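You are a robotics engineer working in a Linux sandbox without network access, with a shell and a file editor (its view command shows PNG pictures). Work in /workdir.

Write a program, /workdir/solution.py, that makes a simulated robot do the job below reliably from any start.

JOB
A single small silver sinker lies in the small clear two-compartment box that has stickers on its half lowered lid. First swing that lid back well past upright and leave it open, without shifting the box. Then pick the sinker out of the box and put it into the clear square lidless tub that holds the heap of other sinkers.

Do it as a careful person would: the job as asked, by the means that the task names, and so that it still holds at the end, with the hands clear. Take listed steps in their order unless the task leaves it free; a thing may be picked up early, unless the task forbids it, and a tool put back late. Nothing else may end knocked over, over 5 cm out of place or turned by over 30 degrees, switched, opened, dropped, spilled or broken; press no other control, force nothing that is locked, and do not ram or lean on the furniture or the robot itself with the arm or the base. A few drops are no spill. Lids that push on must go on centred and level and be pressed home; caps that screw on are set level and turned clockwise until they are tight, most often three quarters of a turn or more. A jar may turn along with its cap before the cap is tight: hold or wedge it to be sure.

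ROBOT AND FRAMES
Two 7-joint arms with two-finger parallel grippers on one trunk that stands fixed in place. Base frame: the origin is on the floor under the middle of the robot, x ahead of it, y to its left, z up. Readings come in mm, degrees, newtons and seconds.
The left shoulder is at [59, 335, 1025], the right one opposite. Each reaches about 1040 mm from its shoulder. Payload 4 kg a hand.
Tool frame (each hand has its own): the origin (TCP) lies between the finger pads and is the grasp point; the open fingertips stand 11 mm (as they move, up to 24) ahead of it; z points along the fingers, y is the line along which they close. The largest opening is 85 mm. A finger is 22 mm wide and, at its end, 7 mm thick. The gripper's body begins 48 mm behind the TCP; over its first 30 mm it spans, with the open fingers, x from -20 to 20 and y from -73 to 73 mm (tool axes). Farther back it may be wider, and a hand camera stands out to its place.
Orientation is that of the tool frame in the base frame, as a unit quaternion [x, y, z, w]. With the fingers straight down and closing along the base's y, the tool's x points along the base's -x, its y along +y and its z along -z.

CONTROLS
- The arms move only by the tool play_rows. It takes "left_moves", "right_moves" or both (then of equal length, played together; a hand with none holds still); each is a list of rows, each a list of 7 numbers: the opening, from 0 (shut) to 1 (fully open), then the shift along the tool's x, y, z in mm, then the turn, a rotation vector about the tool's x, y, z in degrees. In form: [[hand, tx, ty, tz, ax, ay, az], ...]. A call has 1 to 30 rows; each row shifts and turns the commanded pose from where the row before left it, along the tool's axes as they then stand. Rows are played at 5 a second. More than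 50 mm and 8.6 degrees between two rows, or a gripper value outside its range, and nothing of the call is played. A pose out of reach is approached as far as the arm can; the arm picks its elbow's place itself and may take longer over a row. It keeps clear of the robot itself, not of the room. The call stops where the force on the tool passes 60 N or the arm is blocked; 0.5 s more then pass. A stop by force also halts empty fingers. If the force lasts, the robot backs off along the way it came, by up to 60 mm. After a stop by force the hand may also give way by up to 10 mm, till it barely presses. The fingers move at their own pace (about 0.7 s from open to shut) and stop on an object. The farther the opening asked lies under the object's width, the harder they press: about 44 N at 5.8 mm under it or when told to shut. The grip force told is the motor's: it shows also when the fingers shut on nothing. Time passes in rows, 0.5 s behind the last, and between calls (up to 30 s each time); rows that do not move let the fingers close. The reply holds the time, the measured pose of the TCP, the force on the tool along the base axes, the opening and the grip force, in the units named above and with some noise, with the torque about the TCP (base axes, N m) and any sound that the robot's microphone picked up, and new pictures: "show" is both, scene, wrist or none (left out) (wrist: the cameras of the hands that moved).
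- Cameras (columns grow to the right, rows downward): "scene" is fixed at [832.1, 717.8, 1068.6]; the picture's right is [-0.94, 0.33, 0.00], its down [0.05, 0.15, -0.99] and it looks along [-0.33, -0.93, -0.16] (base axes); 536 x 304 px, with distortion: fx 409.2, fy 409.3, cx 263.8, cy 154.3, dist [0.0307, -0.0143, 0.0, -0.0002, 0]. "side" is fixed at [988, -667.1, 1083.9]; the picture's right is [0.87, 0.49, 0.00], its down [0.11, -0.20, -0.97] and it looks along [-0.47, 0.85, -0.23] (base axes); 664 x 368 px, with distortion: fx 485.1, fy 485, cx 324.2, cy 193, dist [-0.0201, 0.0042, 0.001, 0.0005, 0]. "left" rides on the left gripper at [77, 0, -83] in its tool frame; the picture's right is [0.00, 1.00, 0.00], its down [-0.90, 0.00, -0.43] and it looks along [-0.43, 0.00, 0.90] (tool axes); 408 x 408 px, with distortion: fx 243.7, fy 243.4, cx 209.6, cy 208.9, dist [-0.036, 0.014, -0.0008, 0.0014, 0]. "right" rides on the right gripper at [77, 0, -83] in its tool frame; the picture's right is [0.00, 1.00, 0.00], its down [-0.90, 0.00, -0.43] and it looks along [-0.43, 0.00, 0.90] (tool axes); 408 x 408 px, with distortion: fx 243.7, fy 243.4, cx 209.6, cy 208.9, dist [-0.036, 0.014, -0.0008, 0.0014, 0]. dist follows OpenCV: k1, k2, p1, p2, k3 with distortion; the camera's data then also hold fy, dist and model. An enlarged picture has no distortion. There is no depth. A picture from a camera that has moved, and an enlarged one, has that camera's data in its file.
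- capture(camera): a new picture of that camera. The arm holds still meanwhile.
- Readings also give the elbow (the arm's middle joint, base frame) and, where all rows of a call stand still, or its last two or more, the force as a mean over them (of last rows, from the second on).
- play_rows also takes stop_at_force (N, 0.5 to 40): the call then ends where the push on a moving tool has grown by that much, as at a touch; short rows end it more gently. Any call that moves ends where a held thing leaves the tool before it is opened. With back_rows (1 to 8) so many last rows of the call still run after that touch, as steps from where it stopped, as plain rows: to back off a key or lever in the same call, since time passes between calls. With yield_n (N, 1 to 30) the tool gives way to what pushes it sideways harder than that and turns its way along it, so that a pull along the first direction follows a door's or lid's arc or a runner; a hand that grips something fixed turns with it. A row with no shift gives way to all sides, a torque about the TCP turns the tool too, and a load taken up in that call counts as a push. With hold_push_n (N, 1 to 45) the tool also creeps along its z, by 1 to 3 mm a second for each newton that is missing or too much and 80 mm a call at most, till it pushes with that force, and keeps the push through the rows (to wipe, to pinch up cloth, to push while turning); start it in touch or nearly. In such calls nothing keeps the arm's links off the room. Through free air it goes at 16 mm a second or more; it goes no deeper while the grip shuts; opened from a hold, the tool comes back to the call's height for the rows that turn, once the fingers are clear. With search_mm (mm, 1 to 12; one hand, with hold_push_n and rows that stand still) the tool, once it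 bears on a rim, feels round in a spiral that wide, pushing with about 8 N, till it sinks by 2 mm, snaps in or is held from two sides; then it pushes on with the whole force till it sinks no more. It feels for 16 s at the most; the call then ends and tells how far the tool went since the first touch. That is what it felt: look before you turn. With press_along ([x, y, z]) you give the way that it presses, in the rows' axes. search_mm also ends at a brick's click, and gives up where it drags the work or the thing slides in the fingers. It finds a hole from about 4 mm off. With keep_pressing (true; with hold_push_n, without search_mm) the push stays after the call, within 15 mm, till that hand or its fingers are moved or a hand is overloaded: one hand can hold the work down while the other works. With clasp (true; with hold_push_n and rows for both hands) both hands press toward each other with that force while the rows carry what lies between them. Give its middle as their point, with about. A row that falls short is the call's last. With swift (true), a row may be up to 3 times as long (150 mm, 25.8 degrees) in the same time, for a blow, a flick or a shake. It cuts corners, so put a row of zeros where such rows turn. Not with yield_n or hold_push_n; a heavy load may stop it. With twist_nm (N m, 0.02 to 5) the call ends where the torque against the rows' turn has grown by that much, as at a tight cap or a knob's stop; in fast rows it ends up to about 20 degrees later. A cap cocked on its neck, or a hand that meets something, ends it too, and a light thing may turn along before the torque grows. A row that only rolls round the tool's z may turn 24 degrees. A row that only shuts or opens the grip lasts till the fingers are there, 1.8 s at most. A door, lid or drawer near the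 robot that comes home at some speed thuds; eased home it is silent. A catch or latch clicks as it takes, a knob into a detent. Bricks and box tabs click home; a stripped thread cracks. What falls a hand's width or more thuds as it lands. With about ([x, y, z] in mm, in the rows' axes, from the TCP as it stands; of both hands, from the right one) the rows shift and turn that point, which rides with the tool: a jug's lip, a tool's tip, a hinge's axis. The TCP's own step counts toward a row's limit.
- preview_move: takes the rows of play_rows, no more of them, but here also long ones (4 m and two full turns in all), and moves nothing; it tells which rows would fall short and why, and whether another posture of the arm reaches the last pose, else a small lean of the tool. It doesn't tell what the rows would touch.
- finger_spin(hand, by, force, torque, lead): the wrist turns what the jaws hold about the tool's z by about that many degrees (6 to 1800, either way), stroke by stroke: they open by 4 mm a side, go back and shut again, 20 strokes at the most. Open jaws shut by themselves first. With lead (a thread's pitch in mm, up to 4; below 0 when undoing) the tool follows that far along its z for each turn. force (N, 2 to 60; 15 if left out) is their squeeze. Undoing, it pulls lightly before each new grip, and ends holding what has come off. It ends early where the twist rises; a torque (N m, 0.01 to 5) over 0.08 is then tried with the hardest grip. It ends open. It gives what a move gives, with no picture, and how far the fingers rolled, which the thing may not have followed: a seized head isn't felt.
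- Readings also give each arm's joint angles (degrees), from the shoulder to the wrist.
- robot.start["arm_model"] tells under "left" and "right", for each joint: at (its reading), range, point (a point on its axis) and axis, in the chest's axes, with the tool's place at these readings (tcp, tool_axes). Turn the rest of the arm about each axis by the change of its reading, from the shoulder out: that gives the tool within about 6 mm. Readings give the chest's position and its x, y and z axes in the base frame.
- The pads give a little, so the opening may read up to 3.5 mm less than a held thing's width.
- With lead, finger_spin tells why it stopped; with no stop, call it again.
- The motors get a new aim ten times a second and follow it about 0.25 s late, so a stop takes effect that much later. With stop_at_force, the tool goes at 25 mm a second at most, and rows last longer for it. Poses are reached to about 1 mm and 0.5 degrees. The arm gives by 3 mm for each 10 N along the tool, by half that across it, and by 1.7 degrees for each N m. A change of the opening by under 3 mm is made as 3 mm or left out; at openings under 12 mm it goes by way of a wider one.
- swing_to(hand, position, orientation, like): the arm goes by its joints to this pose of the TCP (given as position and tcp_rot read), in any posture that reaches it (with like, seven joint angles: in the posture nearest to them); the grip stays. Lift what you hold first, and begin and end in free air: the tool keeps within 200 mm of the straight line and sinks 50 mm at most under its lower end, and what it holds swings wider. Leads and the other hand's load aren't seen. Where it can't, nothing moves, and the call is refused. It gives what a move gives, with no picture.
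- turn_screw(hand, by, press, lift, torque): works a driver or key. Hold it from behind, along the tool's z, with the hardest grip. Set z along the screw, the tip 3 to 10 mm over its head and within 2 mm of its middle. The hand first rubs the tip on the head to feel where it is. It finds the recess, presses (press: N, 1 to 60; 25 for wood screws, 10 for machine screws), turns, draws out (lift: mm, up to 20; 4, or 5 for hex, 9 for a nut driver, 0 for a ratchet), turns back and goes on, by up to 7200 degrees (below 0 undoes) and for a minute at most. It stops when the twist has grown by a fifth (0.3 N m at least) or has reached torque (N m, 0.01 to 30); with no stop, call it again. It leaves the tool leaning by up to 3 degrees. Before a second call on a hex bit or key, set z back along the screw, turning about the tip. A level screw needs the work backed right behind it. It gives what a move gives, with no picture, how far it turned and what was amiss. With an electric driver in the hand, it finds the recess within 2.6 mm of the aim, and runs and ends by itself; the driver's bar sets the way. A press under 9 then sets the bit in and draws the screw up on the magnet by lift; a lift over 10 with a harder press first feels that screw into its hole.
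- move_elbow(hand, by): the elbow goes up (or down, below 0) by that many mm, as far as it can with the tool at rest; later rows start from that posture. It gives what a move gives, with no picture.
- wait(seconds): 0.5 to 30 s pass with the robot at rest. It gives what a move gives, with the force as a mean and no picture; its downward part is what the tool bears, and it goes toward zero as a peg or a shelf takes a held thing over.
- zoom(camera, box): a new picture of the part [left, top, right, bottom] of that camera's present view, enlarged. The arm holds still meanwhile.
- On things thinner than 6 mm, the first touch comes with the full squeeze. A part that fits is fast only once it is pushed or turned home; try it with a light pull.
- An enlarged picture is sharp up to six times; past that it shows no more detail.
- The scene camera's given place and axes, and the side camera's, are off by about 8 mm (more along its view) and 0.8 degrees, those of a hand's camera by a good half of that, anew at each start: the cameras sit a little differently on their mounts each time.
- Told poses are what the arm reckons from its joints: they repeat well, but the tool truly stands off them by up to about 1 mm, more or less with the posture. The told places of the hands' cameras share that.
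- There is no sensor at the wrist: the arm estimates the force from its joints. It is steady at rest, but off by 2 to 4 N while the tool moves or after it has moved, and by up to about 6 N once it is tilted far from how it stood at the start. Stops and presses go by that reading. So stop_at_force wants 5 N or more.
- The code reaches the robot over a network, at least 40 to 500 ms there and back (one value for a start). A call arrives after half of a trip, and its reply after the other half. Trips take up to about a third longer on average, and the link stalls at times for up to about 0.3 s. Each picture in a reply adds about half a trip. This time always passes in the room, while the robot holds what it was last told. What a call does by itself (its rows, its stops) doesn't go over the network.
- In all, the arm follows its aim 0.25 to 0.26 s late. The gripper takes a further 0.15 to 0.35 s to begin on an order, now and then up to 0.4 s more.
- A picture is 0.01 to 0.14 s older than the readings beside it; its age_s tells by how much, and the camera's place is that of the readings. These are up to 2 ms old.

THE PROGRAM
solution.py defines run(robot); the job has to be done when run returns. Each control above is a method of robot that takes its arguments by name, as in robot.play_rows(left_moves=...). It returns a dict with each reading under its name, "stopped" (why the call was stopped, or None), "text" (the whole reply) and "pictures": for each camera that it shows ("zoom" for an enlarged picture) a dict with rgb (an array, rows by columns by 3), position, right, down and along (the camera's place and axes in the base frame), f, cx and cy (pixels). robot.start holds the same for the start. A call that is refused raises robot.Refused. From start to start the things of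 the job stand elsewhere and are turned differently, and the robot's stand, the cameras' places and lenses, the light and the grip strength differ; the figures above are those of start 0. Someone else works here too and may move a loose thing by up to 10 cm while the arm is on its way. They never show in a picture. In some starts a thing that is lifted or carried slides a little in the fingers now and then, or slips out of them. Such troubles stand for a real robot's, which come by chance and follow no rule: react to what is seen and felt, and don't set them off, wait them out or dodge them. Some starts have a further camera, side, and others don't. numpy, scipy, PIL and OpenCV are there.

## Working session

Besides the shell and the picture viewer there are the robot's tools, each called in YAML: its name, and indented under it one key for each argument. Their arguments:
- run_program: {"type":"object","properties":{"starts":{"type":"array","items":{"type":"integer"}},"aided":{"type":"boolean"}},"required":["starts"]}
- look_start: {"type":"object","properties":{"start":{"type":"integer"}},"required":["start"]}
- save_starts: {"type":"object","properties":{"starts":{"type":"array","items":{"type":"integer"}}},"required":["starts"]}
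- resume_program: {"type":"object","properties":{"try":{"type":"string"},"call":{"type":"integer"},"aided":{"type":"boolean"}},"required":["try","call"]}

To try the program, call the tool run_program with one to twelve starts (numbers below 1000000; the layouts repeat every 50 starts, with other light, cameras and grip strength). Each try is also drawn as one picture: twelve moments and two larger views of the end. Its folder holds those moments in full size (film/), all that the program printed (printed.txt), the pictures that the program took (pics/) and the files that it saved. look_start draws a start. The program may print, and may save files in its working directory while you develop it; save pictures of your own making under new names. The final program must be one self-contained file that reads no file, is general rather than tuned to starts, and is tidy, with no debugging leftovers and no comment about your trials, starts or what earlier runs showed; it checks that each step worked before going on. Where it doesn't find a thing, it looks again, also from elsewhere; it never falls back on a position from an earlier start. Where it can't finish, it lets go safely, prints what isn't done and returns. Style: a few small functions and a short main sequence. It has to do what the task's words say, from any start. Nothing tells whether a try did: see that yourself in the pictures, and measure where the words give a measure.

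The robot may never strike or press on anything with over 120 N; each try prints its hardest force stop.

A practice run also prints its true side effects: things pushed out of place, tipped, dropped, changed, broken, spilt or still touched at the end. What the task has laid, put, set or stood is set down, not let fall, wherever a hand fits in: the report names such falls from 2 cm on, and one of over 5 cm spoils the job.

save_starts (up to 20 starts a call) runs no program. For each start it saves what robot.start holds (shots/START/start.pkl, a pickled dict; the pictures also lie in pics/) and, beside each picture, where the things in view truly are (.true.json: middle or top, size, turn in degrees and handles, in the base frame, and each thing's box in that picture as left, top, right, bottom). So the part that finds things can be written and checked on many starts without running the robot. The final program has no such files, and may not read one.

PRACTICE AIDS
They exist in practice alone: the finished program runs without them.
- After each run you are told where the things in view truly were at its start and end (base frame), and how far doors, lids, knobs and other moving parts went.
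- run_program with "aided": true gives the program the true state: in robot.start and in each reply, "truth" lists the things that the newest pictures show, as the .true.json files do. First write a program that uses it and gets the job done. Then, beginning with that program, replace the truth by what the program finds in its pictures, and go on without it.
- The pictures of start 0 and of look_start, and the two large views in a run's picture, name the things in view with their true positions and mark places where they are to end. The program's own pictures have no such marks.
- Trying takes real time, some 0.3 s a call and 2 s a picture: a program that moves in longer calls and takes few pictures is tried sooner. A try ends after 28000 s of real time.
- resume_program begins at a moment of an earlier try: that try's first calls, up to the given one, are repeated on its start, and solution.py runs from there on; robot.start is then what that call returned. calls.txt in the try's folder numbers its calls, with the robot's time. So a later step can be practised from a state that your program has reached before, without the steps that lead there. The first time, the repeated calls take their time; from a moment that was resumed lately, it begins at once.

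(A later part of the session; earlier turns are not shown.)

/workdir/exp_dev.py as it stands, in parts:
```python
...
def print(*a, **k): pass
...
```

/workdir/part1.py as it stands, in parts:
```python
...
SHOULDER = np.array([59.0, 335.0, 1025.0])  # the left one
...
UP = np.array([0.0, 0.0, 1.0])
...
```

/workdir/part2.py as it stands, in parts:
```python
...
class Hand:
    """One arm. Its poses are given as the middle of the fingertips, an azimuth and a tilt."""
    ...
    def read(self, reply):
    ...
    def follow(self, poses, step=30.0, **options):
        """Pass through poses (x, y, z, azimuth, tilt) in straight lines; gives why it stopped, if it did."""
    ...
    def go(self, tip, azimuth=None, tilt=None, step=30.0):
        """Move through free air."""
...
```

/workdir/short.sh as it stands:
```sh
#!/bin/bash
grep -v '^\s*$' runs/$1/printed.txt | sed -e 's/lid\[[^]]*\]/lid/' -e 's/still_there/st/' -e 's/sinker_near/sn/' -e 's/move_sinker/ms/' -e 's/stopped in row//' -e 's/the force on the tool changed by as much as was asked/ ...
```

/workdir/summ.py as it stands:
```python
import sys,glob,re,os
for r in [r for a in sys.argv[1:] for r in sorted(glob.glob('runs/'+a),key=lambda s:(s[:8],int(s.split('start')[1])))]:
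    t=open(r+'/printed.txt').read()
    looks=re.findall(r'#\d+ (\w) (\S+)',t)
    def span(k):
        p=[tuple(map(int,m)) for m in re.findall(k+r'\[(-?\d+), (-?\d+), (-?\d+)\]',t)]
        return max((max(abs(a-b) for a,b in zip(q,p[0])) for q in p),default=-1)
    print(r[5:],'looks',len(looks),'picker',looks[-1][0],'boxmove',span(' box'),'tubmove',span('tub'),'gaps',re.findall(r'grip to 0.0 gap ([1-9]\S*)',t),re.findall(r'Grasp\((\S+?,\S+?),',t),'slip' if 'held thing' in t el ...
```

run_program:
  starts: [301,304,307,310,314,317,320,323,327,330,333,361]

```text
start 301: the program ran to its end; ended at 137 s after 69 calls; force stops 0; side effects: none; picture: runs/035_start301/film.png
truly, at the start (base frame, mm): labelled sorting box lid middle [717.0, 120.0, 826.0], turned to 44.9 degrees (shut 0.0, open 182.0); spare sinker middle [700.0, 87.0, 767.0], turned -90.0 degrees; sinker tub middle [679.0, -234.0, 778.0], turned 12.0 degrees; sinker middle [631.0, -220.0, 767.0], turned -100.0 degrees; sinker middle [640.0, -207.0, 767.0], turned -116.0 degrees; sinker middle [635.0, -239.0, 767.0], turned -112.0 degrees; sinker middle [644.0, -229.0, 767.0], turned -28.0 degrees; sinker middle [649.0, -215.0, 767.0], turned -93.0 degrees; sinker middle [652.0, -193.0, 767.0], turned 51.0 degrees; sinker middle [645.0, -243.0, 767.0], turned -159.0 degrees; sinker middle [648.0, -252.0, 767.0], turned -166.0 degrees; sinker middle [663.0, -193.0, 767.0], turned 82.0 degrees; sinker middle [663.0, -211.0, 767.0], turned 24.0 degrees; sinker middle [658.0, -239.0, 767.0], turned -47.0 degrees; sinker middle [651.0, -267.0, 767.0], turned -64.0 degrees; sinker middle [665.0, -228.0, 767.0], turned -87.0 degrees
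truly, at the end (base frame, mm): labelled sorting box lid middle [790.0, 120.0, 803.0], turned to 157.1 degrees (shut 0.0, open 182.0); spare sinker middle [678.0, -231.0, 767.0], turned 168.0 degrees; sinker tub middle [679.0, -234.0, 778.0], turned 12.0 degrees; sinker middle [635.0, -239.0, 767.0], turned -112.0 degrees; sinker middle [651.0, -267.0, 767.0], turned -64.0 degrees; sinker middle [648.0, -252.0, 767.0], turned -166.0 degrees; sinker middle [631.0, -220.0, 767.0], turned -100.0 degrees; sinker middle [645.0, -243.0, 767.0], turned -159.0 degrees; sinker middle [644.0, -229.0, 767.0], turned -28.0 degrees; sinker middle [666.0, -278.0, 767.0], turned -63.0 degrees; sinker middle [662.0, -262.0, 767.0], turned 79.0 degrees; sinker middle [658.0, -239.0, 767.0], turned -47.0 degrees; sinker middle [640.0, -207.0, 767.0], turned -116.0 degrees; sinker middle [674.0, -265.0, 767.0], turned 40.0 degrees; sinker middle [649.0, -215.0, 767.0], turned -93.0 degrees; sinker middle [678.0, -277.0, 767.0], turned -115.0 degrees
truly, parts that move: labelled sorting box lid turns from 0 (shut) to 182 (open) degrees: 44.9 at the start, 44.9 to 157.1 on the way, 157.1 at the end; pliers handle turns from 0 (shut) to 28 (open) degrees: 0 at the start, 0 to 0 on the way, 0 at the end

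start 304: the program ran to its end; ended at 170 s after 79 calls; force stops 0; side effects: none; picture: runs/035_start304/film.png
truly, at the start (base frame, mm): labelled sorting box lid middle [817.0, 70.0, 826.0], turned to 44.9 degrees (shut 0.0, open 182.0); spare sinker middle [800.0, 37.0, 767.0], turned -90.0 degrees; sinker tub middle [705.0, -271.0, 778.0], turned -163.0 degrees; sinker middle [674.0, -233.0, 767.0], turned -81.0 degrees; sinker middle [670.0, -246.0, 767.0], turned -180.0 degrees; sinker middle [670.0, -259.0, 767.0], turned -2.0 degrees; sinker middle [686.0, -233.0, 767.0], turned -11.0 degrees; sinker middle [692.0, -222.0, 767.0], turned -134.0 degrees; sinker middle [687.0, -254.0, 767.0], turned -166.0 degrees; sinker middle [680.0, -267.0, 767.0], turned 6.0 degrees; sinker middle [693.0, -242.0, 767.0], turned 11.0 degrees; sinker middle [675.0, -278.0, 767.0], turned 179.0 degrees; sinker middle [701.0, -228.0, 767.0], turned 71.0 degrees; sinker middle [694.0, -264.0, 767.0], turned -71.0 degrees; sinker middle [707.0, -239.0, 767.0], turned -134.0 degrees; sinker middle [714.0, -226.0, 767.0], turned 123.0 degrees
truly, at the end (base frame, mm): labelled sorting box lid middle [890.0, 69.0, 802.0], turned to 158.1 degrees (shut 0.0, open 182.0); spare sinker middle [707.0, -277.0, 767.0], turned -178.0 degrees; sinker tub middle [705.0, -271.0, 778.0], turned -163.0 degrees; sinker middle [675.0, -278.0, 767.0], turned 179.0 degrees; sinker middle [670.0, -259.0, 767.0], turned -2.0 degrees; sinker middle [670.0, -246.0, 767.0], turned -180.0 degrees; sinker middle [680.0, -267.0, 767.0], turned 6.0 degrees; sinker middle [686.0, -286.0, 767.0], turned 3.0 degrees; sinker middle [691.0, -295.0, 767.0], turned 30.0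 degrees; sinker middle [674.0, -233.0, 767.0], turned -81.0 degrees; sinker middle [698.0, -301.0, 767.0], turned 50.0 degrees; sinker middle [687.0, -254.0, 767.0], turned -166.0 degrees; sinker middle [694.0, -264.0, 767.0], turned -71.0 degrees; sinker middle [686.0, -233.0, 767.0], turned -11.0 degrees; sinker middle [706.0, -285.0, 767.0], turned -177.0 degrees; sinker middle [693.0, -242.0, 767.0], turned 11.0 degrees
truly, parts that move: labelled sorting box lid turns from 0 (shut) to 182 (open) degrees: 44.9 at the start, 44.8 to 158.1 on the way, 158.1 at the end; pliers handle turns from 0 (shut) to 28 (open) degrees: 0 at the start, 0 to 0 on the way, 0 at the end; swivel box lid turns from 0 (shut) to 182 (open) degrees: -0 at the start, -0 to -0 on the way, -0 at the end

start 307: the program ran to its end; ended at 132 s after 68 calls; force stops 0; side effects: none; picture: runs/035_start307/film.png
truly, at the start (base frame, mm): labelled sorting box lid middle [817.0, 70.0, 826.0], turned to 44.9 degrees (shut 0.0, open 182.0); spare sinker middle [800.0, 37.0, 767.0], turned -90.0 degrees; sinker tub middle [757.0, -93.0, 778.0], turned 146.0 degrees; labelled sorting box middle [799.0, 70.0, 775.0], turned -90.0 degrees; sinker middle [745.0, -58.0, 767.0], turned -53.0 degrees; sinker middle [754.0, -50.0, 767.0], turned 129.0 degrees; sinker middle [733.0, -74.0, 767.0], turned 128.0 degrees; sinker middle [727.0, -127.0, 767.0], turned 135.0 degrees; sinker middle [768.0, -45.0, 767.0], turned -132.0 degrees; sinker middle [744.0, -71.0, 767.0], turned -45.0 degrees; sinker middle [729.0, -107.0, 767.0], turned -1.0 degrees; sinker middle [730.0, -98.0, 767.0], turned -21.0 degrees; sinker middle [733.0, -88.0, 767.0], turned -48.0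 degrees; sinker middle [736.0, -119.0, 767.0], turned -64.0 degrees; sinker middle [739.0, -133.0, 767.0], turned -144.0 degrees; sinker middle [759.0, -69.0, 767.0], turned 143.0 degrees
truly, at the end (base frame, mm): labelled sorting box lid middle [889.0, 70.0, 804.0], turned to 156.6 degrees (shut 0.0, open 182.0); spare sinker middle [755.0, -100.0, 767.0], turned -43.0 degrees; sinker tub middle [757.0, -93.0, 778.0], turned 146.0 degrees; sinker middle [727.0, -127.0, 767.0], turned 135.0 degrees; sinker middle [739.0, -133.0, 767.0], turned -144.0 degrees; sinker middle [747.0, -141.0, 767.0], turned -175.0 degrees; sinker middle [736.0, -119.0, 767.0], turned -64.0 degrees; sinker middle [729.0, -107.0, 767.0], turned -1.0 degrees; sinker middle [730.0, -98.0, 767.0], turned -21.0 degrees
truly, parts that move: labelled sorting box lid turns from 0 (shut) to 182 (open) degrees: 44.9 at the start, 44.9 to 156.6 on the way, 156.6 at the end

start 310: the program ran to its end; ended at 154 s after 69 calls; force stops 0; side effects: none; picture: runs/035_start310/film.png
truly, at the start (base frame, mm): labelled sorting box lid middle [817.0, 120.0, 826.0], turned to 44.9 degrees (shut 0.0, open 182.0); spare sinker middle [800.0, 87.0, 767.0], turned -90.0 degrees; sinker tub middle [721.0, -148.0, 778.0], turned 173.0 degrees; sinker middle [691.0, -143.0, 767.0], turned 155.0 degrees; sinker middle [694.0, -123.0, 767.0], turned -26.0 degrees; sinker middle [697.0, -154.0, 767.0], turned -21.0 degrees; sinker middle [699.0, -165.0, 767.0], turned 6.0 degrees; sinker middle [700.0, -135.0, 767.0], turned -18.0 degrees; sinker middle [699.0, -111.0, 767.0], turned 156.0 degrees; sinker middle [703.0, -173.0, 767.0], turned 26.0 degrees; sinker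 middle [711.0, -126.0, 767.0], turned 170.0 degrees; sinker middle [708.0, -100.0, 767.0], turned -105.0 degrees; sinker middle [714.0, -137.0, 767.0], turned -95.0 degrees; sinker middle [711.0, -192.0, 767.0], turned 162.0 degrees; sinker middle [714.0, -181.0, 767.0], turned -36.0 degrees; sinker middle [718.0, -159.0, 767.0], turned 159.0 degrees
truly, at the end (base frame, mm): labelled sorting box lid middle [890.0, 119.0, 802.0], turned to 158.2 degrees (shut 0.0, open 182.0); spare sinker middle [720.0, -154.0, 767.0], turned -28.0 degrees; sinker tub middle [721.0, -148.0, 778.0], turned 173.0 degrees; sinker middle [711.0, -192.0, 767.0], turned 162.0 degrees; sinker middle [703.0, -173.0, 767.0], turned 26.0 degrees; sinker middle [699.0, -165.0, 767.0], turned 6.0 degrees; sinker middle [714.0, -181.0, 767.0], turned -36.0 degrees; sinker middle [697.0, -154.0, 767.0], turned -21.0 degrees; sinker middle [723.0, -192.0, 767.0], turned -117.0 degrees; sinker middle [691.0, -143.0, 767.0], turned 155.0 degrees; sinker middle [734.0, -195.0, 767.0], turned -148.0 degrees; sinker middle [721.0, -169.0, 767.0], turned 11.0 degrees; sinker middle [717.0, -161.0, 767.0], turned 159.0 degrees; sinker middle [729.0, -175.0, 767.0], turned -175.0 degrees; sinker middle [700.0, -135.0, 767.0], turned -18.0 degrees; sinker middle [694.0, -123.0, 767.0], turned -26.0 degrees
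truly, parts that move: labelled sorting box lid turns from 0 (shut) to 182 (open) degrees: 44.9 at the start, 44.9 to 158.2 on the way, 158.2 at the end; pliers handle turns from 0 (shut) to 28 (open) degrees: 0 at the start, 0 to 0 on the way, 0 at the end

start 314: the program ran to its end; ended at 138 s after 68 calls; force stops 0; side effects: none; picture: runs/035_start314/film.png
truly, at the start (base frame, mm): labelled sorting box lid middle [767.0, 70.0, 826.0], turned to 44.9 degrees (shut 0.0, open 182.0); sinker tub middle [758.0, -172.0, 778.0], turned 88.0 degrees; sinker middle [712.0, -189.0, 767.0], turned 127.0 degrees; sinker middle [714.0, -178.0, 767.0], turned 158.0 degrees; sinker middle [713.0, -165.0, 767.0], turned 77.0 degrees; sinker middle [723.0, -204.0, 767.0], turned -39.0 degrees; sinker middle [725.0, -168.0, 767.0], turned -122.0 degrees; sinker middle [733.0, -215.0, 767.0], turned -24.0 degrees; sinker middle [732.0, -197.0, 767.0], turned -16.0 degrees; sinker middle [731.0, -182.0, 767.0], turned 100.0 degrees; sinker middle [732.0, -156.0, 767.0], turned -59.0 degrees; sinker middle [737.0, -174.0, 767.0], turned -75.0 degrees; sinker middle [745.0, -205.0, 767.0], turned 49.0 degrees; sinker middle [740.0, -151.0, 767.0], turned -79.0 degrees; sinker middle [749.0, -185.0, 767.0], turned -10.0 degrees; sinker middle [753.0, -216.0, 767.0], turned -35.0 degrees
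truly, at the end (base frame, mm): labelled sorting box lid middle [840.0, 70.0, 801.0], turned to 159.3 degrees (shut 0.0, open 182.0); spare sinker middle [755.0, -162.0, 767.0], turned -128.0 degrees; sinker tub middle [758.0, -172.0, 778.0], turned 88.0 degrees; sinker middle [712.0, -189.0, 767.0], turned 127.0 degrees; sinker middle [723.0, -204.0, 767.0], turned -39.0 degrees; sinker middle [733.0, -215.0, 767.0], turned -24.0 degrees; sinker middle [714.0, -178.0, 767.0], turned 158.0 degrees; sinker middle [713.0, -165.0, 767.0], turned 77.0 degrees; sinker middle [732.0, -197.0, 767.0], turned -16.0 degrees; sinker middle [731.0, -182.0, 767.0], turned 100.0 degrees; sinker middle [745.0, -205.0, 767.0], turned 49.0 degrees; sinker middle [725.0, -168.0, 767.0], turned -122.0 degrees; sinker middle [753.0, -216.0, 767.0], turned -35.0 degrees; sinker middle [737.0, -174.0, 767.0], turned -75.0 degrees; sinker middle [759.0, -207.0, 767.0], turned -83.0 degrees; sinker middle [749.0, -185.0, 767.0], turned -10.0 degrees
truly, parts that move: labelled sorting box lid turns from 0 (shut) to 182 (open) degrees: 44.9 at the start, 44.9 to 159.3 on the way, 159.3 at the end

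start 317: the program ran to its end; ended at 145 s after 69 calls; force stops 0; side effects: none; picture: runs/035_start317/film.png
truly, at the start (base frame, mm): labelled sorting box lid middle [767.0, 70.0, 826.0], turned to 44.9 degrees (shut 0.0, open 182.0); sinker tub middle [765.0, -225.0, 778.0], turned 161.0 degrees; labelled sorting box middle [749.0, 70.0, 775.0], turned -90.0 degrees
truly, at the end (base frame, mm): labelled sorting box lid middle [841.0, 70.0, 803.0], turned to 157.5 degrees (shut 0.0, open 182.0); spare sinker middle [761.0, -229.0, 767.0], turned 155.0 degrees; sinker tub middle [765.0, -225.0, 778.0], turned 161.0 degrees; sinker middle [746.0, -266.0, 767.0], turned 150.0 degrees; sinker middle [742.0, -246.0, 767.0], turned 14.0 degrees; sinker middle [740.0, -237.0, 767.0], turned -6.0 degrees; sinker middle [740.0, -226.0, 767.0], turned -33.0 degrees; sinker middle [751.0, -255.0, 767.0], turned -48.0 degrees; sinker middle [736.0, -214.0, 767.0], turned 144.0 degrees; sinker middle [758.0, -269.0, 767.0], turned -128.0 degrees; sinker middle [768.0, -274.0, 767.0], turned -160.0 degrees; sinker middle [761.0, -245.0, 767.0], turned -1.0 degrees; sinker middle [747.0, -208.0, 767.0], turned -30.0 degrees; sinker middle [759.0, -236.0, 767.0], turned 147.0 degrees; sinker middle [743.0, -194.0, 767.0], turned -38.0 degrees; sinker middle [767.0, -253.0, 767.0], turned 174.0 degrees
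truly, parts that move: labelled sorting box lid turns from 0 (shut) to 182 (open) degrees: 44.9 at the start, 44.9 to 157.5 on the way, 157.5 at the end; pliers handle turns from 0 (shut) to 28 (open) degrees: 0 at the start, 0 to 0 on the way, 0 at the end; swivel box lid turns from 0 (shut) to 182 (open) degrees: -0 at the start, -0 to -0 on the way, -0 at the end; scale tare button slides from 0 (shut) to 2 (open) mm: -0 at the start, -0 to -0 on the way, -0 at the end

start 320: the program ran to its end; ended at 139 s after 68 calls; force stops 0; side effects: none; picture: runs/035_start320/film.png
truly, at the start (base frame, mm): labelled sorting box lid middle [817.0, 70.0, 826.0], turned to 44.9 degrees (shut 0.0, open 182.0); sinker tub middle [797.0, -138.0, 778.0], turned -28.0 degrees; sinker middle [754.0, -146.0, 767.0], turned -103.0 degrees; sinker middle [759.0, -164.0, 767.0], turned -102.0 degrees; sinker middle [769.0, -171.0, 767.0], turned -154.0 degrees; sinker middle [766.0, -149.0, 767.0], turned 40.0 degrees; sinker middle [762.0, -132.0, 767.0], turned 154.0 degrees; sinker middle [760.0, -115.0, 767.0], turned -151.0 degrees; sinker middle [773.0, -159.0, 767.0], turned 1.0 degrees; sinker middle [779.0, -146.0, 767.0], turned 94.0 degrees; sinker middle [778.0, -129.0, 767.0], turned -86.0 degrees; sinker middle [773.0, -112.0, 767.0], turned -67.0 degrees; sinker middle [792.0, -187.0, 767.0], turned 54.0 degrees; sinker middle [769.0, -97.0, 767.0], turned -140.0 degrees; sinker middle [793.0, -142.0, 767.0], turned -117.0 degrees; sinker middle [798.0, -163.0, 767.0], turned -31.0 degrees
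truly, at the end (base frame, mm): labelled sorting box lid middle [889.0, 70.0, 804.0], turned to 156.6 degrees (shut 0.0, open 182.0); spare sinker middle [801.0, -137.0, 767.0], turned 174.0 degrees; sinker tub middle [797.0, -138.0, 778.0], turned -28.0 degrees; sinker middle [759.0, -164.0, 767.0], turned -102.0 degrees; sinker middle [772.0, -182.0, 767.0], turned 1.0 degrees; sinker middle [769.0, -171.0, 767.0], turned -154.0 degrees; sinker middle [754.0, -146.0, 767.0], turned -103.0 degrees; sinker middle [766.0, -149.0, 767.0], turned 40.0 degrees; sinker middle [773.0, -159.0, 767.0], turned 1.0 degrees; sinker middle [783.0, -178.0, 767.0], turned 124.0 degrees
truly, parts that move: labelled sorting box lid turns from 0 (shut) to 182 (open) degrees: 44.9 at the start, 44.9 to 156.6 on the way, 156.6 at the end

start 323: the program ran to its end; ended at 164 s after 69 calls; force stops 0; side effects: none; picture: runs/035_start323/film.png
truly, at the start (base frame, mm): labelled sorting box lid middle [767.0, 120.0, 826.0], turned to 44.9 degrees (shut 0.0, open 182.0); spare sinker middle [750.0, 87.0, 767.0], turned -90.0 degrees; sinker tub middle [661.0, -245.0, 778.0], turned -12.0 degrees; sinker middle [623.0, -213.0, 767.0], turned -124.0 degrees; sinker middle [619.0, -232.0, 767.0], turned -135.0 degrees; sinker middle [636.0, -205.0, 767.0], turned -140.0 degrees; sinker middle [631.0, -226.0, 767.0], turned -52.0 degrees; sinker middle [627.0, -240.0, 767.0], turned 177.0 degrees; sinker middle [641.0, -215.0, 767.0], turned -116.0 degrees; sinker middle [625.0, -249.0, 767.0], turned 170.0 degrees; sinker middle [653.0, -197.0, 767.0], turned 27.0 degrees; sinker middle [622.0, -264.0, 767.0], turned -88.0 degrees; sinker middle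 [640.0, -241.0, 767.0], turned -71.0 degrees; sinker middle [656.0, -217.0, 767.0], turned 0.0 degrees; sinker middle [650.0, -234.0, 767.0], turned -111.0 degrees; sinker middle [663.0, -201.0, 767.0], turned 58.0 degrees
truly, at the end (base frame, mm): labelled sorting box lid middle [840.0, 121.0, 803.0], turned to 156.8 degrees (shut 0.0, open 182.0); spare sinker middle [666.0, -242.0, 767.0], turned 163.0 degrees; sinker tub middle [661.0, -245.0, 778.0], turned -12.0 degrees; sinker middle [622.0, -264.0, 767.0], turned -88.0 degrees; sinker middle [631.0, -280.0, 767.0], turned -87.0 degrees; sinker middle [625.0, -249.0, 767.0], turned 170.0 degrees; sinker middle [634.0, -264.0, 767.0], turned 55.0 degrees; sinker middle [643.0, -284.0, 767.0], turned -139.0 degrees; sinker middle [619.0, -232.0, 767.0], turned -135.0 degrees; sinker middle [648.0, -294.0, 767.0], turned 17.0 degrees; sinker middle [627.0, -240.0, 767.0], turned 177.0 degrees; sinker middle [643.0, -272.0, 767.0], turned 16.0 degrees; sinker middle [646.0, -258.0, 767.0], turned 109.0 degrees; sinker middle [640.0, -241.0, 767.0], turned -71.0 degrees; sinker middle [631.0, -226.0, 767.0], turned -52.0 degrees; sinker middle [659.0, -287.0, 767.0], turned 140.0 degrees
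truly, parts that move: labelled sorting box lid turns from 0 (shut) to 182 (open) degrees: 44.9 at the start, 44.9 to 156.8 on the way, 156.8 at the end; pliers handle turns from 0 (shut) to 28 (open) degrees: 0 at the start, 0 to 0 on the way, 0 at the end

start 327: the program ran to its end; ended at 151 s after 68 calls; force stops 0; side effects: none; picture: runs/035_start327/film.png
truly, at the start (base frame, mm): labelled sorting box lid middle [767.0, 70.0, 826.0], turned to 44.9 degrees (shut 0.0, open 182.0); sinker tub middle [647.0, -261.0, 778.0], turned -106.0 degrees; sinker middle [599.0, -245.0, 767.0], turned -77.0 degrees; sinker middle [614.0, -229.0, 767.0], turned 180.0 degrees; sinker middle [609.0, -241.0, 767.0], turned 128.0 degrees; sinker middle [598.0, -266.0, 767.0], turned -24.0 degrees; sinker middle [605.0, -256.0, 767.0], turned 46.0 degrees; sinker middle [621.0, -242.0, 767.0], turned -77.0 degrees; sinker middle [630.0, -221.0, 767.0], turned 179.0 degrees; sinker middle [616.0, -255.0, 767.0], turned 68.0 degrees; sinker middle [630.0, -233.0, 767.0], turned -38.0 degrees; sinker middle [607.0, -277.0, 767.0], turned -123.0 degrees; sinker middle [623.0, -267.0, 767.0], turned -109.0 degrees; sinker middle [635.0, -245.0, 767.0], turned 16.0 degrees; sinker middle [645.0, -225.0, 767.0], turned 76.0 degrees; sinker middle [617.0, -284.0, 767.0], turned 55.0 degrees
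truly, at the end (base frame, mm): labelled sorting box lid middle [840.0, 70.0, 803.0], turned to 157.1 degrees (shut 0.0, open 182.0); spare sinker middle [652.0, -263.0, 767.0], turned -122.0 degrees; sinker tub middle [647.0, -261.0, 778.0], turned -106.0 degrees; sinker middle [598.0, -266.0, 767.0], turned -24.0 degrees; sinker middle [607.0, -277.0, 767.0], turned -123.0 degrees; sinker middle [617.0, -284.0, 767.0], turned 55.0 degrees; sinker middle [605.0, -256.0, 767.0], turned 46.0 degrees; sinker middle [599.0, -245.0, 767.0], turned -77.0 degrees; sinker middle [616.0, -255.0, 767.0], turned 68.0 degrees; sinker middle [623.0, -267.0, 767.0], turned -109.0 degrees; sinker middle [609.0, -241.0, 767.0], turned 128.0 degrees; sinker middle [630.0, -280.0, 767.0], turned 63.0 degrees; sinker middle [637.0, -290.0, 767.0], turned -124.0 degrees; sinker middle [621.0, -242.0, 767.0], turned -77.0 degrees; sinker middle [635.0, -267.0, 767.0], turned -14.0 degrees; sinker middle [614.0, -229.0, 767.0], turned 180.0 degrees
truly, parts that move: labelled sorting box lid turns from 0 (shut) to 182 (open) degrees: 44.9 at the start, 44.9 to 157.1 on the way, 157.1 at the end

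start 330: the program ran to its end; ended at 140 s after 69 calls; force stops 0; side effects: none; picture: runs/035_start330/film.png
truly, at the start (base frame, mm): labelled sorting box lid middle [767.0, 70.0, 826.0], turned to 44.9 degrees (shut 0.0, open 182.0); spare sinker middle [750.0, 37.0, 767.0], turned -90.0 degrees; sinker tub middle [727.0, -77.0, 778.0], turned 5.0 degrees; sinker middle [696.0, -107.0, 767.0], turned -70.0 degrees; sinker middle [683.0, -78.0, 767.0], turned -118.0 degrees; sinker middle [709.0, -120.0, 767.0], turned -69.0 degrees; sinker middle [694.0, -92.0, 767.0], turned -173.0 degrees; sinker middle [693.0, -82.0, 767.0], turned -166.0 degrees; sinker middle [707.0, -103.0, 767.0], turned 73.0 degrees; sinker middle [681.0, -58.0, 767.0], turned -107.0 degrees; sinker middle [722.0, -120.0, 767.0], turned -121.0 degrees; sinker middle [693.0, -68.0, 767.0], turned -34.0 degrees; sinker middle [718.0, -108.0, 767.0], turned 34.0 degrees; sinker middle [730.0, -127.0, 767.0], turned 34.0 degrees; sinker middle [706.0, -80.0, 767.0], turned -53.0 degrees; sinker middle [717.0, -94.0, 767.0], turned 127.0 degrees
truly, at the end (base frame, mm): labelled sorting box lid middle [839.0, 70.0, 803.0], turned to 156.9 degrees (shut 0.0, open 182.0); spare sinker middle [725.0, -75.0, 767.0], turned -42.0 degrees; sinker tub middle [727.0, -77.0, 778.0], turned 5.0 degrees; sinker middle [696.0, -107.0, 767.0], turned -70.0 degrees; sinker middle [709.0, -120.0, 767.0], turned -69.0 degrees; sinker middle [694.0, -92.0, 767.0], turned -173.0 degrees; sinker middle [722.0, -120.0, 767.0], turned -121.0 degrees; sinker middle [707.0, -103.0, 767.0], turned 73.0 degrees; sinker middle [730.0, -127.0, 767.0], turned 34.0 degrees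; sinker middle [683.0, -78.0, 767.0], turned -118.0 degrees; sinker middle [718.0, -108.0, 767.0], turned 34.0 degrees; sinker middle [693.0, -82.0, 767.0], turned -166.0 degrees; sinker middle [738.0, -118.0, 767.0], turned 157.0 degrees; sinker middle [716.0, -94.0, 767.0], turned 127.0 degrees; sinker middle [706.0, -80.0, 767.0], turned -53.0 degrees; sinker middle [693.0, -68.0, 767.0], turned -34.0 degrees
truly, parts that move: labelled sorting box lid turns from 0 (shut) to 182 (open) degrees: 44.9 at the start, 44.9 to 156.9 on the way, 156.9 at the end

start 333: the program ran to its end; ended at 137 s after 68 calls; force stops 0; side effects: none; picture: runs/035_start333/film.png
truly, at the start (base frame, mm): labelled sorting box lid middle [717.0, 20.0, 826.0], turned to 44.9 degrees (shut 0.0, open 182.0); spare sinker middle [700.0, -13.0, 767.0], turned -90.0 degrees; sinker tub middle [588.0, -255.0, 778.0], turned 0.0 degrees; sinker middle [544.0, -252.0, 767.0], turned -123.0 degrees; sinker middle [544.0, -232.0, 767.0], turned -112.0 degrees; sinker middle [553.0, -257.0, 767.0], turned -171.0 degrees; sinker middle [554.0, -266.0, 767.0], turned -178.0 degrees; sinker middle [555.0, -243.0, 767.0], turned -39.0 degrees; sinker middle [554.0, -282.0, 767.0], turned -76.0 degrees; sinker middle [555.0, -221.0, 767.0], turned -127.0 degrees; sinker middle [566.0, -256.0, 767.0], turned -58.0 degrees; sinker middle [563.0, -230.0, 767.0], turned -104.0 degrees; sinker middle [565.0, -279.0, 767.0], turned 67.0 degrees; sinker middle [566.0, -296.0, 767.0], turned -74.0 degrees; sinker middle [575.0, -246.0, 767.0], turned -98.0 degrees; sinker middle [576.0, -271.0, 767.0], turned 121.0 degrees
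truly, at the end (base frame, mm): labelled sorting box lid middle [789.0, 19.0, 803.0], turned to 157.2 degrees (shut 0.0, open 182.0); spare sinker middle [592.0, -250.0, 767.0], turned 167.0 degrees; sinker tub middle [588.0, -255.0, 778.0], turned 0.0 degrees; sinker middle [554.0, -282.0, 767.0], turned -76.0 degrees; sinker middle [566.0, -296.0, 767.0], turned -74.0 degrees; sinker middle [554.0, -266.0, 767.0], turned -178.0 degrees; sinker middle [565.0, -279.0, 767.0], turned 67.0 degrees; sinker middle [544.0, -252.0, 767.0], turned -123.0 degrees; sinker middle [553.0, -257.0, 767.0], turned -171.0 degrees; sinker middle [579.0, -297.0, 767.0], turned -126.0 degrees; sinker middle [576.0, -285.0, 767.0], turned 29.0 degrees; sinker middle [586.0, -305.0, 767.0], turned 29.0 degrees; sinker middle [576.0, -271.0, 767.0], turned 121.0 degrees; sinker middle [566.0, -256.0, 767.0], turned -58.0 degrees; sinker middle [555.0, -243.0, 767.0], turned -39.0 degrees; sinker middle [544.0, -232.0, 767.0], turned -112.0 degrees
truly, parts that move: labelled sorting box lid turns from 0 (shut) to 182 (open) degrees: 44.9 at the start, 44.9 to 157.2 on the way, 157.2 at the end

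start 361: the program ran to its end; ended at 133 s after 68 calls; force stops 0; side effects: none; picture: runs/035_start361/film.png
truly, at the start (base frame, mm): labelled sorting box lid middle [817.0, 120.0, 826.0], turned to 44.9 degrees (shut 0.0, open 182.0); sinker tub middle [789.0, -73.0, 778.0], turned -3.0 degrees
truly, at the end (base frame, mm): labelled sorting box lid middle [890.0, 120.0, 803.0], turned to 157.0 degrees (shut 0.0, open 182.0); spare sinker middle [790.0, -69.0, 767.0], turned -40.0 degrees; sinker tub middle [789.0, -73.0, 778.0], turned -3.0 degrees
truly, parts that move: labelled sorting box lid turns from 0 (shut) to 182 (open) degrees: 44.9 at the start, 44.9 to 157 on the way, 157 at the end
```

```bash
cd /workdir && python summ.py '035*'; ./short.sh 035_start304 | head -90
```

```text
035_start301 looks 15 picker r boxmove -1 tubmove -1 gaps ['7.6'] ['80,14']  ['Done']
035_start304 looks 18 picker r boxmove -1 tubmove -1 gaps ['7.2'] ['70,30']  ['Done']
035_start307 looks 15 picker l boxmove -1 tubmove -1 gaps ['7.4'] ['-80,32']  ['Done']
035_start310 looks 15 picker l boxmove -1 tubmove -1 gaps ['7.6'] ['-80,28']  ['Done']
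035_start314 looks 15 picker r boxmove -1 tubmove -1 gaps ['7.8'] ['80,21']  ['Done']
035_start317 looks 15 picker r boxmove -1 tubmove -1 gaps ['7.2'] ['80,21']  ['Done']
035_start320 looks 15 picker r boxmove -1 tubmove -1 gaps ['7.6'] ['70,29']  ['Done']
035_start323 looks 15 picker r boxmove -1 tubmove -1 gaps ['7.1'] ['80,27']  ['Done']
035_start327 looks 15 picker r boxmove -1 tubmove -1 gaps ['7.6'] ['80,22']  ['Done']
035_start330 looks 15 picker l boxmove -1 tubmove -1 gaps ['7.3'] ['-90,18']  ['Done']
035_start333 looks 15 picker r boxmove -1 tubmove -1 gaps ['7.2'] ['90,2']  ['Done']
035_start361 looks 15 picker l boxmove -1 tubmove -1 gaps ['7.1'] ['-80,29']  ['Done']
      swung [-33.5  27.8 -85.7 108.6  65.4  59.1 -77.3] [213.0, 445.2, 1400.0]
  #0 l survey<run<run t=13.0 edge [ 531.3  179.9 1023.8] az 0 tilt 35 gap 85.1 | 
      true_mount ([ 74.3   2.1 -84.6], 0.80)
      sight box wi (0.69, [797.2  71.1 760.6   0.2  45. ])
      sight tub of (0.03, [842.8  68.6 755.8 175.    0. ])
      swung [-33.6  27.7 -85.7 108.7  65.4  59.  -77.1] [212.0, -445.0, 1400.1]
  #1 r survey<run<run t=29.3 edge [ 531.3 -180.4 1023.8] az 0 tilt 35 gap 85.1 | 
      true_mount ([ 73.2  -0.2 -81.7], 0.75)
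      sight box wi (0.60, [800.8  71.4 761.4   0.6  45. ])
      sight tub of (0.73, [ 705.8 -269.2  762.8   17.5    0. ])
      grip to 0.0 gap 0.0 edge [ 531.4 -179.8 1023.6]
  #2 r find<hold_box<open_lid t=41.8 edge [728.9  34.1 894.2] az 29 tilt 25 gap 0.0 | 
      sight box wi (0.55, [800.5  70.7 761.5   0.1  45. ])
  #3 r st<hold_box<open_lid t=46.8 edge [746.2  17.4 883.3] az 60 tilt 45 gap 0.0 | 
      judge (0.58, 0.64, [800.   70.3 762.4   1.2  45. ])
  #4 r st<hold_box<open_lid t=49.8 edge [756.7  34.  804. ] az 60 tilt 45 gap 0.0 | 
      judge (0.61, 0.58, [799.8  69.1 761.7   0.8  45. ])
      feel_down False off [ 0.4  0.6 -2.8] at [757.3  35.  789.5]
  #5 r find<hold_box<open_lid t=60.3 edge [733.5  33.5 895.1] az 29 tilt 25 gap 0.0 | 
      sight box wi (0.53, [800.   69.9 761.6   0.2  45. ])
  #6 r st<hold_box<open_lid t=65.5 edge [745.6  15.7 882.9] az 60 tilt 45 gap 0.0 | 
      judge (0.58, 0.64, [799.5  69.5 762.1   1.9  45. ])
  #7 r st<hold_box<open_lid t=68.7 edge [756.4  32.7 804.4] az 60 tilt 45 gap 0.0 | 
      judge (0.64, 0.60, [799.   68.7 761.4   0.7  45. ])
      stop:  15 (right hand): touch; the 72.9
      feel_down True off [ 0.2 -0.4 -2.5] at [756.8  32.6 789.6]
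      grip to 0.0 gap 0.0 edge [ 468.9  335.2 1020.4]
  #8 l st<swing_lid<open_lid t=98.1 edge [680.  137.9 913.6] az -18 tilt 35 gap 0.0 | 
      judge (0.83, 0.76, [798.8  70.3 759.8  -0.4 162. ])
  #9 r find<ms<run t=109.2 edge [ 630.6 -277.2  898.4] az 6 tilt 25 gap 0.0 | 
      sight tub of (0.66, [ 705.  -270.3  761.5   17.3    0. ])
  #10 r find<ms<run t=114.7 edge [731.4  32.8 894.9] az 29 tilt 25 gap 0.0 | 
      sight opened (0.73, [800.1  69.8 761.7   0.3 162. ])
  #11 r find_sinker<ms<run t=119.0 edge [729.3  31.2 888.8] az 29 tilt 25 gap 0.0 | 
      sinker_spots ((0.59, [800.5  37.4 764.7  90.    0. ]))
  #12 r sn<find_sinker<ms t=122.2 edge [729.3  31.2 888.7] az 29 tilt 25 gap 0.0 | 
      sinker_spots ((0.62, [799.9  37.6 764.7  90.    0. ]))
      plan_grasp Grasp(70,30,8.1,[5.4 7.5 5.5])
      grip to 18.1 gap 18.0 edge [729.3  31.2 888.7]
  #13 r sn<pick t=128.4 edge [802.2  35.6 812.7] az 70 tilt 30 gap 18.0 | 
      sinker_spots ((0.75, [800.1  36.6 764.7  90.    0. ]))
  #14 r sn<pick t=132.7 edge [801.9  35.3 772.5] az 70 tilt 30 gap 18.0 | 
      sinker_spots ((0.76, [799.7  36.6 764.7  90.    0. ]))
      grip to 12.1 gap 12.1 edge [802.1  35.2 767.3]
      stop:  8 (right hand): touch; the  138.6
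      feel_down True off [ 0.5 -0.7 -1.5] at [802.4  34.5 763.2]
      grip to 0.0 gap 7.2 edge [801.3  35.  763.2]
      pick True
  #15 r st<deliver<ms t=148.5 edge [ 703.6 -269.2  805.5] az 6 tilt 20 gap 7.2 | 
      judge (0.38, 0.68, [ 704.7 -270.9  761.    17.3    0. ])
  #16 r st<deliver<ms t=152.3 edge [ 704.7 -271.3  773.1] az 6 tilt 20 gap 7.2 | 
      judge (0.36, 0.70, [ 704.5 -271.2  760.5   17.9    0. ])
      grip to 20.0 gap 20.3 edge [ 704.7 -271.3  773.1]
      grip to 0.0 gap 0.0 edge [ 704.8 -271.1  850. ]
  #17 r find<check_end<run t=162.4 edge [732.4  32.9 894.3] az 28 tilt 25 gap 0.0 | 
      sight opened (0.74, [800.2  69.3 761.5   0.1 162. ])
Done: the lid is open and the sinker is in the tub.
joints left [ -70.3   27.8 -109.8   55.6   54.9   38.5  -80.8] [ -7.   77.9 -65.  112.8 113.4  67.9 -41.5]
joints right [ -73.9   27.7 -105.1   14.7   20.1   37.1  -77.8] [ 12.2  87.5 -41.4 112.3  77.7  79.  144.1]
```

View /workdir/runs/035_start304/film.png

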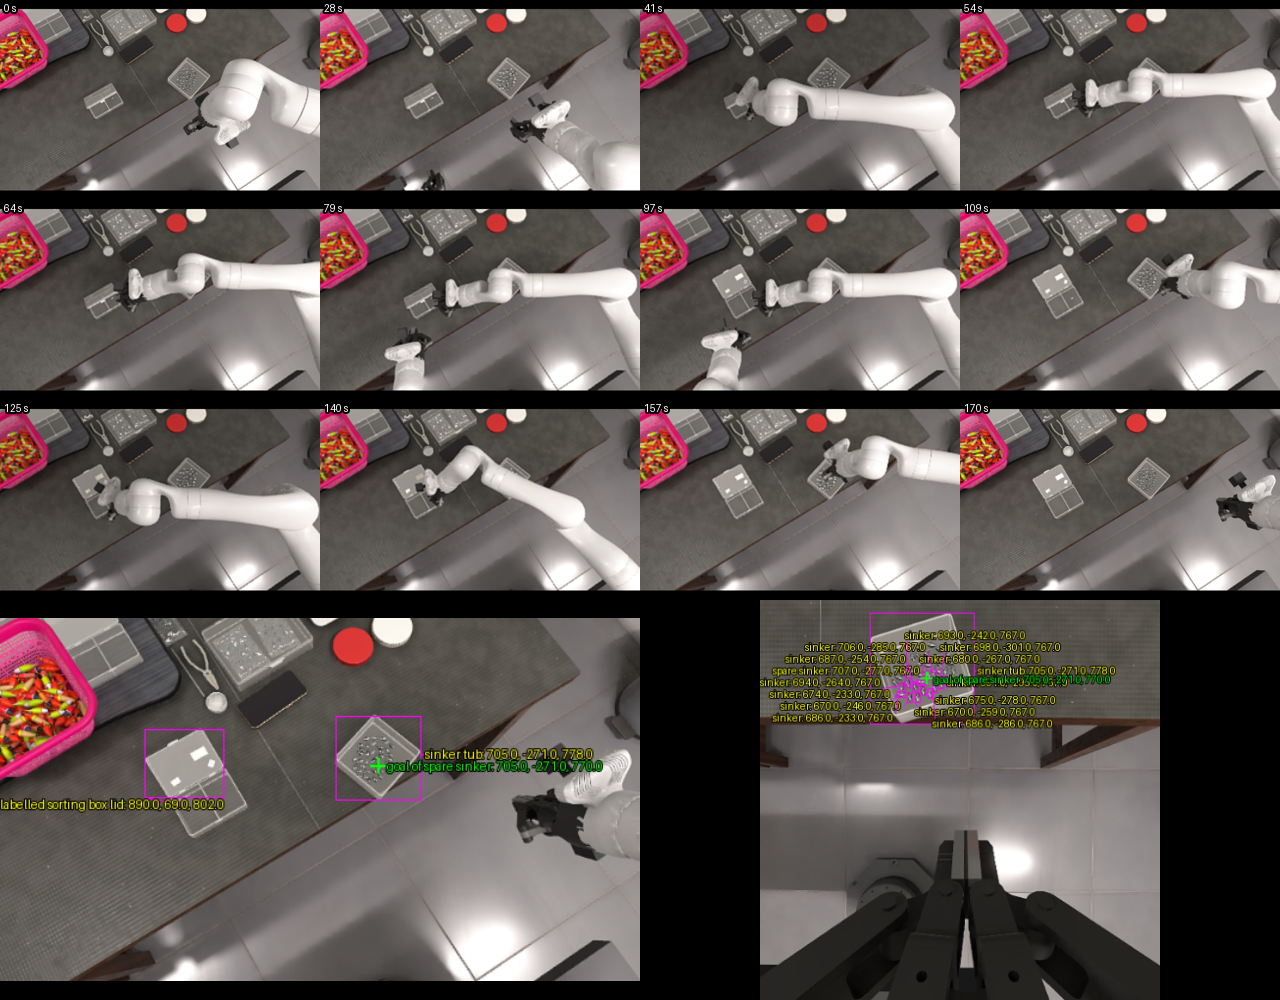

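```bash
cd /workdir && ls runs/035_start304; sed -n 14,40p runs/035_start304/calls.txt | cut -c1-330; grep -h 'feel_down' runs/035*/printed.txt | awk 'NR%2==1' | head -30; grep -h '^joints' runs/035*/printed.txt
```

```text
calls.txt
film
film.png
log.pkl
pics
printed.txt
solution.py
14 47.0 s capture
15 48.6 s play_rows
16 49.8 s wait
17 50.1 s capture
18 53.9 s play_rows
19 56.9 s play_rows
20 59.0 s play_rows
21 60.3 s wait
22 60.6 s capture
23 64.2 s play_rows
24 65.5 s wait
25 65.8 s capture
26 67.5 s play_rows
27 68.7 s wait
28 69.0 s capture
29 72.9 s play_rows
30 74.0 s play_rows
31 76.2 s play_rows
32 79.1 s play_rows
33 81.4 s play_rows
34 90.7 s play_rows
35 92.4 s play_rows
36 93.8 s play_rows
37 96.8 s play_rows
38 98.1 s wait
39 98.3 s capture
40 100.8 s play_rows
      feel_down True off [ 0.5 -0.1 -1. ] at [655.5  83.5 789.6]
      feel_down False off [ 0.4  0.6 -2.8] at [757.3  35.  789.5]
      feel_down True off [ 0.5 -0.7 -1.5] at [802.4  34.5 763.2]
      feel_down True off [-0.1  0.1 -0.5] at [798.7  38.4 763.3]
      feel_down True off [ 0.8  0.1 -0.2] at [801.4  88.  763.3]
      feel_down True off [ 0.6  0.1 -1.9] at [750.9  35.1 761.4]
      feel_down True off [ 0.   0.  -0.6] at [750.   36.5 763.5]
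      feel_down True off [ 0.2 -0.1 -0.1] at [798.9  34.4 763.3]
      feel_down True off [ 0.3 -0.2 -0.7] at [750.8  86.3 762.8]
      feel_down True off [-0.3 -0.2 -1.7] at [749.8  36.3 763.6]
      feel_down True off [ 0.5  0.9 -1. ] at [750.6  39.6 763.5]
      feel_down True off [ 0.4  0.6 -1.1] at [699.9 -14.9 763.3]
      feel_down True off [-0.1 -0.5 -1.7] at [799.8  88.  763.2]
joints left [ -72.    27.9 -109.5   85.    52.5   35.   -93.8] [-19.1  69.1 -61.4 125.6 123.6  68.  -49.9]
joints right [ -70.5   27.8 -108.4   19.    24.4   29.3  -77.4] [ 21.6  83.7 -50.7 112.5  98.1  84.8 142.3]
joints left [ -70.3   27.8 -109.8   55.6   54.9   38.5  -80.8] [ -7.   77.9 -65.  112.8 113.4  67.9 -41.5]
joints right [ -73.9   27.7 -105.1   14.7   20.1   37.1  -77.8] [ 12.2  87.5 -41.4 112.3  77.7  79.  144.1]
joints left [-82.8  18.1 -98.8  19.3  32.1  43.6 -77.5] [ 24.1  89.  -52.3 113.1  75.2  76.7  62.2]
joints right [ -69.7   19.1 -109.5   36.6   10.    41.9  -82.4] [ 11.1  81.2 -32.  112.7 106.8  86.4 143.1]
joints left [ -71.4   28.4 -107.4   17.6   53.6   45.6  -77.2] [ 26.   89.5 -68.  112.7  73.9  82.1  62.3]
joints right [ -70.    18.9 -109.2   26.1   12.1   42.7  -84.6] [ 18.8  83.8 -39.8 112.8 106.5  84.7 142.4]
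joints left [ -70.8   27.7 -109.3   68.9   54.1   35.9  -87.8] [-10.3  73.4 -61.6 114.6 117.9  68.5 -51.8]
joints right [ -70.5   28.  -107.6   15.3   27.3   33.   -77.5] [ 15.2  85.7 -64.7 111.9  85.5  87.4 142.7]
joints left [ -70.7   28.3 -109.8   68.9   54.5   36.4  -88.3] [-10.4  73.4 -62.1 114.8 117.9  68.  -51.9]
joints right [ -71.    20.5 -107.5   14.9   12.8   33.   -77.2] [ 15.6  85.3 -38.6 112.   85.4  82.7 140.7]
joints left [ -70.7   27.8 -109.3   55.9   54.5   37.9  -79.9] [ -7.2  77.6 -64.8 112.6 113.2  67.9 -40. ]
joints right [ -71.8   27.7 -107.2   18.9   21.8   37.5  -77.3] [ 10.8  87.4 -51.6 112.4  77.9  83.4 146.2]
joints left [ -71.1   28.3 -109.5   72.6   53.6   36.1  -86.1] [-16.3  73.3 -63.6 117.2 119.1  67.8 -51. ]
joints right [ -71.9   27.7 -107.2   16.6   21.    32.9  -77.2] [ 16.3  86.9 -43.8 112.4  85.9  82.1 143.4]
joints left [ -71.7   28.3 -109.7   69.8   53.3   36.5  -87.8] [-10.7  73.3 -62.3 114.9 118.1  67.5 -51. ]
joints right [ -70.5   19.3 -107.6   19.7   13.4   33.   -77.3] [ 13.2  85.6 -43.5 112.1  86.2  80.5 141.9]
joints left [ -78.3   25.5 -102.1   17.2   42.5   38.8  -77.3] [ 17.1  86.  -58.6 113.1  80.4  87.3  63.4]
joints right [ -70.2   28.1 -109.7   54.1   26.4   40.8  -90.6] [  7.2  75.9 -59.5 112.7 110.9  85.6 142.6]
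joints left [ -71.9   28.3 -109.6   78.    53.6   37.2  -99.1] [ -6.   68.9 -57.4 119.4 118.7  67.7 -51.3]
joints right [ -76.9   26.5 -102.1   20.7   26.    30.4  -77.4] [ 18.2  81.1 -50.9 121.   92.9  92.5 145.8]
joints left [ -77.4   25.3 -101.5   19.5   42.    46.5  -77.7] [ 22.   89.8 -56.6 112.4  72.8  79.7  62.6]
joints right [ -69.7   16.4 -109.8   26.4   11.7   42.9  -84.9] [ 18.7  83.6 -45.7 113.  106.6  89.4 145.5]
```

```bash
cd /workdir && cat > /tmp/probe.py <<'E'

def run(robot):
    h = Hand.__new__(Hand)
    h.robot, h.name, h.side = robot, "right", -1
    h.shoulder = SHOULDER * [1, -1, 1]; h.opening = 0; h.holding = None
    r = robot.wait(seconds=0.5); h.read(r)
    print(h.edge, r['right_contact_force'], r['right_joint angles'])
    tip0 = h.tip.copy()
    target = tip0 - (h.edge[2] - 792.3) * UP
    for k in range(3):
        above = 0.6 * max(h.tip[2] - target[2], 0)
        way = [np.r_[target + height * UP, h.azimuth, h.tilt] for height in (above, -8)]
        t = h.follow(way, 1.5, stop_at_force=5)
        r = robot.wait(seconds=0.5)
        print('touched', t, h.edge, r['right_contact_force'], r['right_joint angles'])
        h.go(tip0); r = robot.wait(seconds=0.5)
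        print('  up', h.edge, r['right_contact_force'])
    for k in range(20):
        h.follow([np.r_[tip0 - (k + 1) * UP, h.azimuth, h.tilt]]); r = robot.wait(seconds=0.5); h.read(r)
        print(k + 1, h.edge.round(1), r['right_contact_force'], r['right_joint angles'][3])
E
cat part1.py part2.py /tmp/probe.py > solution.py
```

```text
(no output)
```

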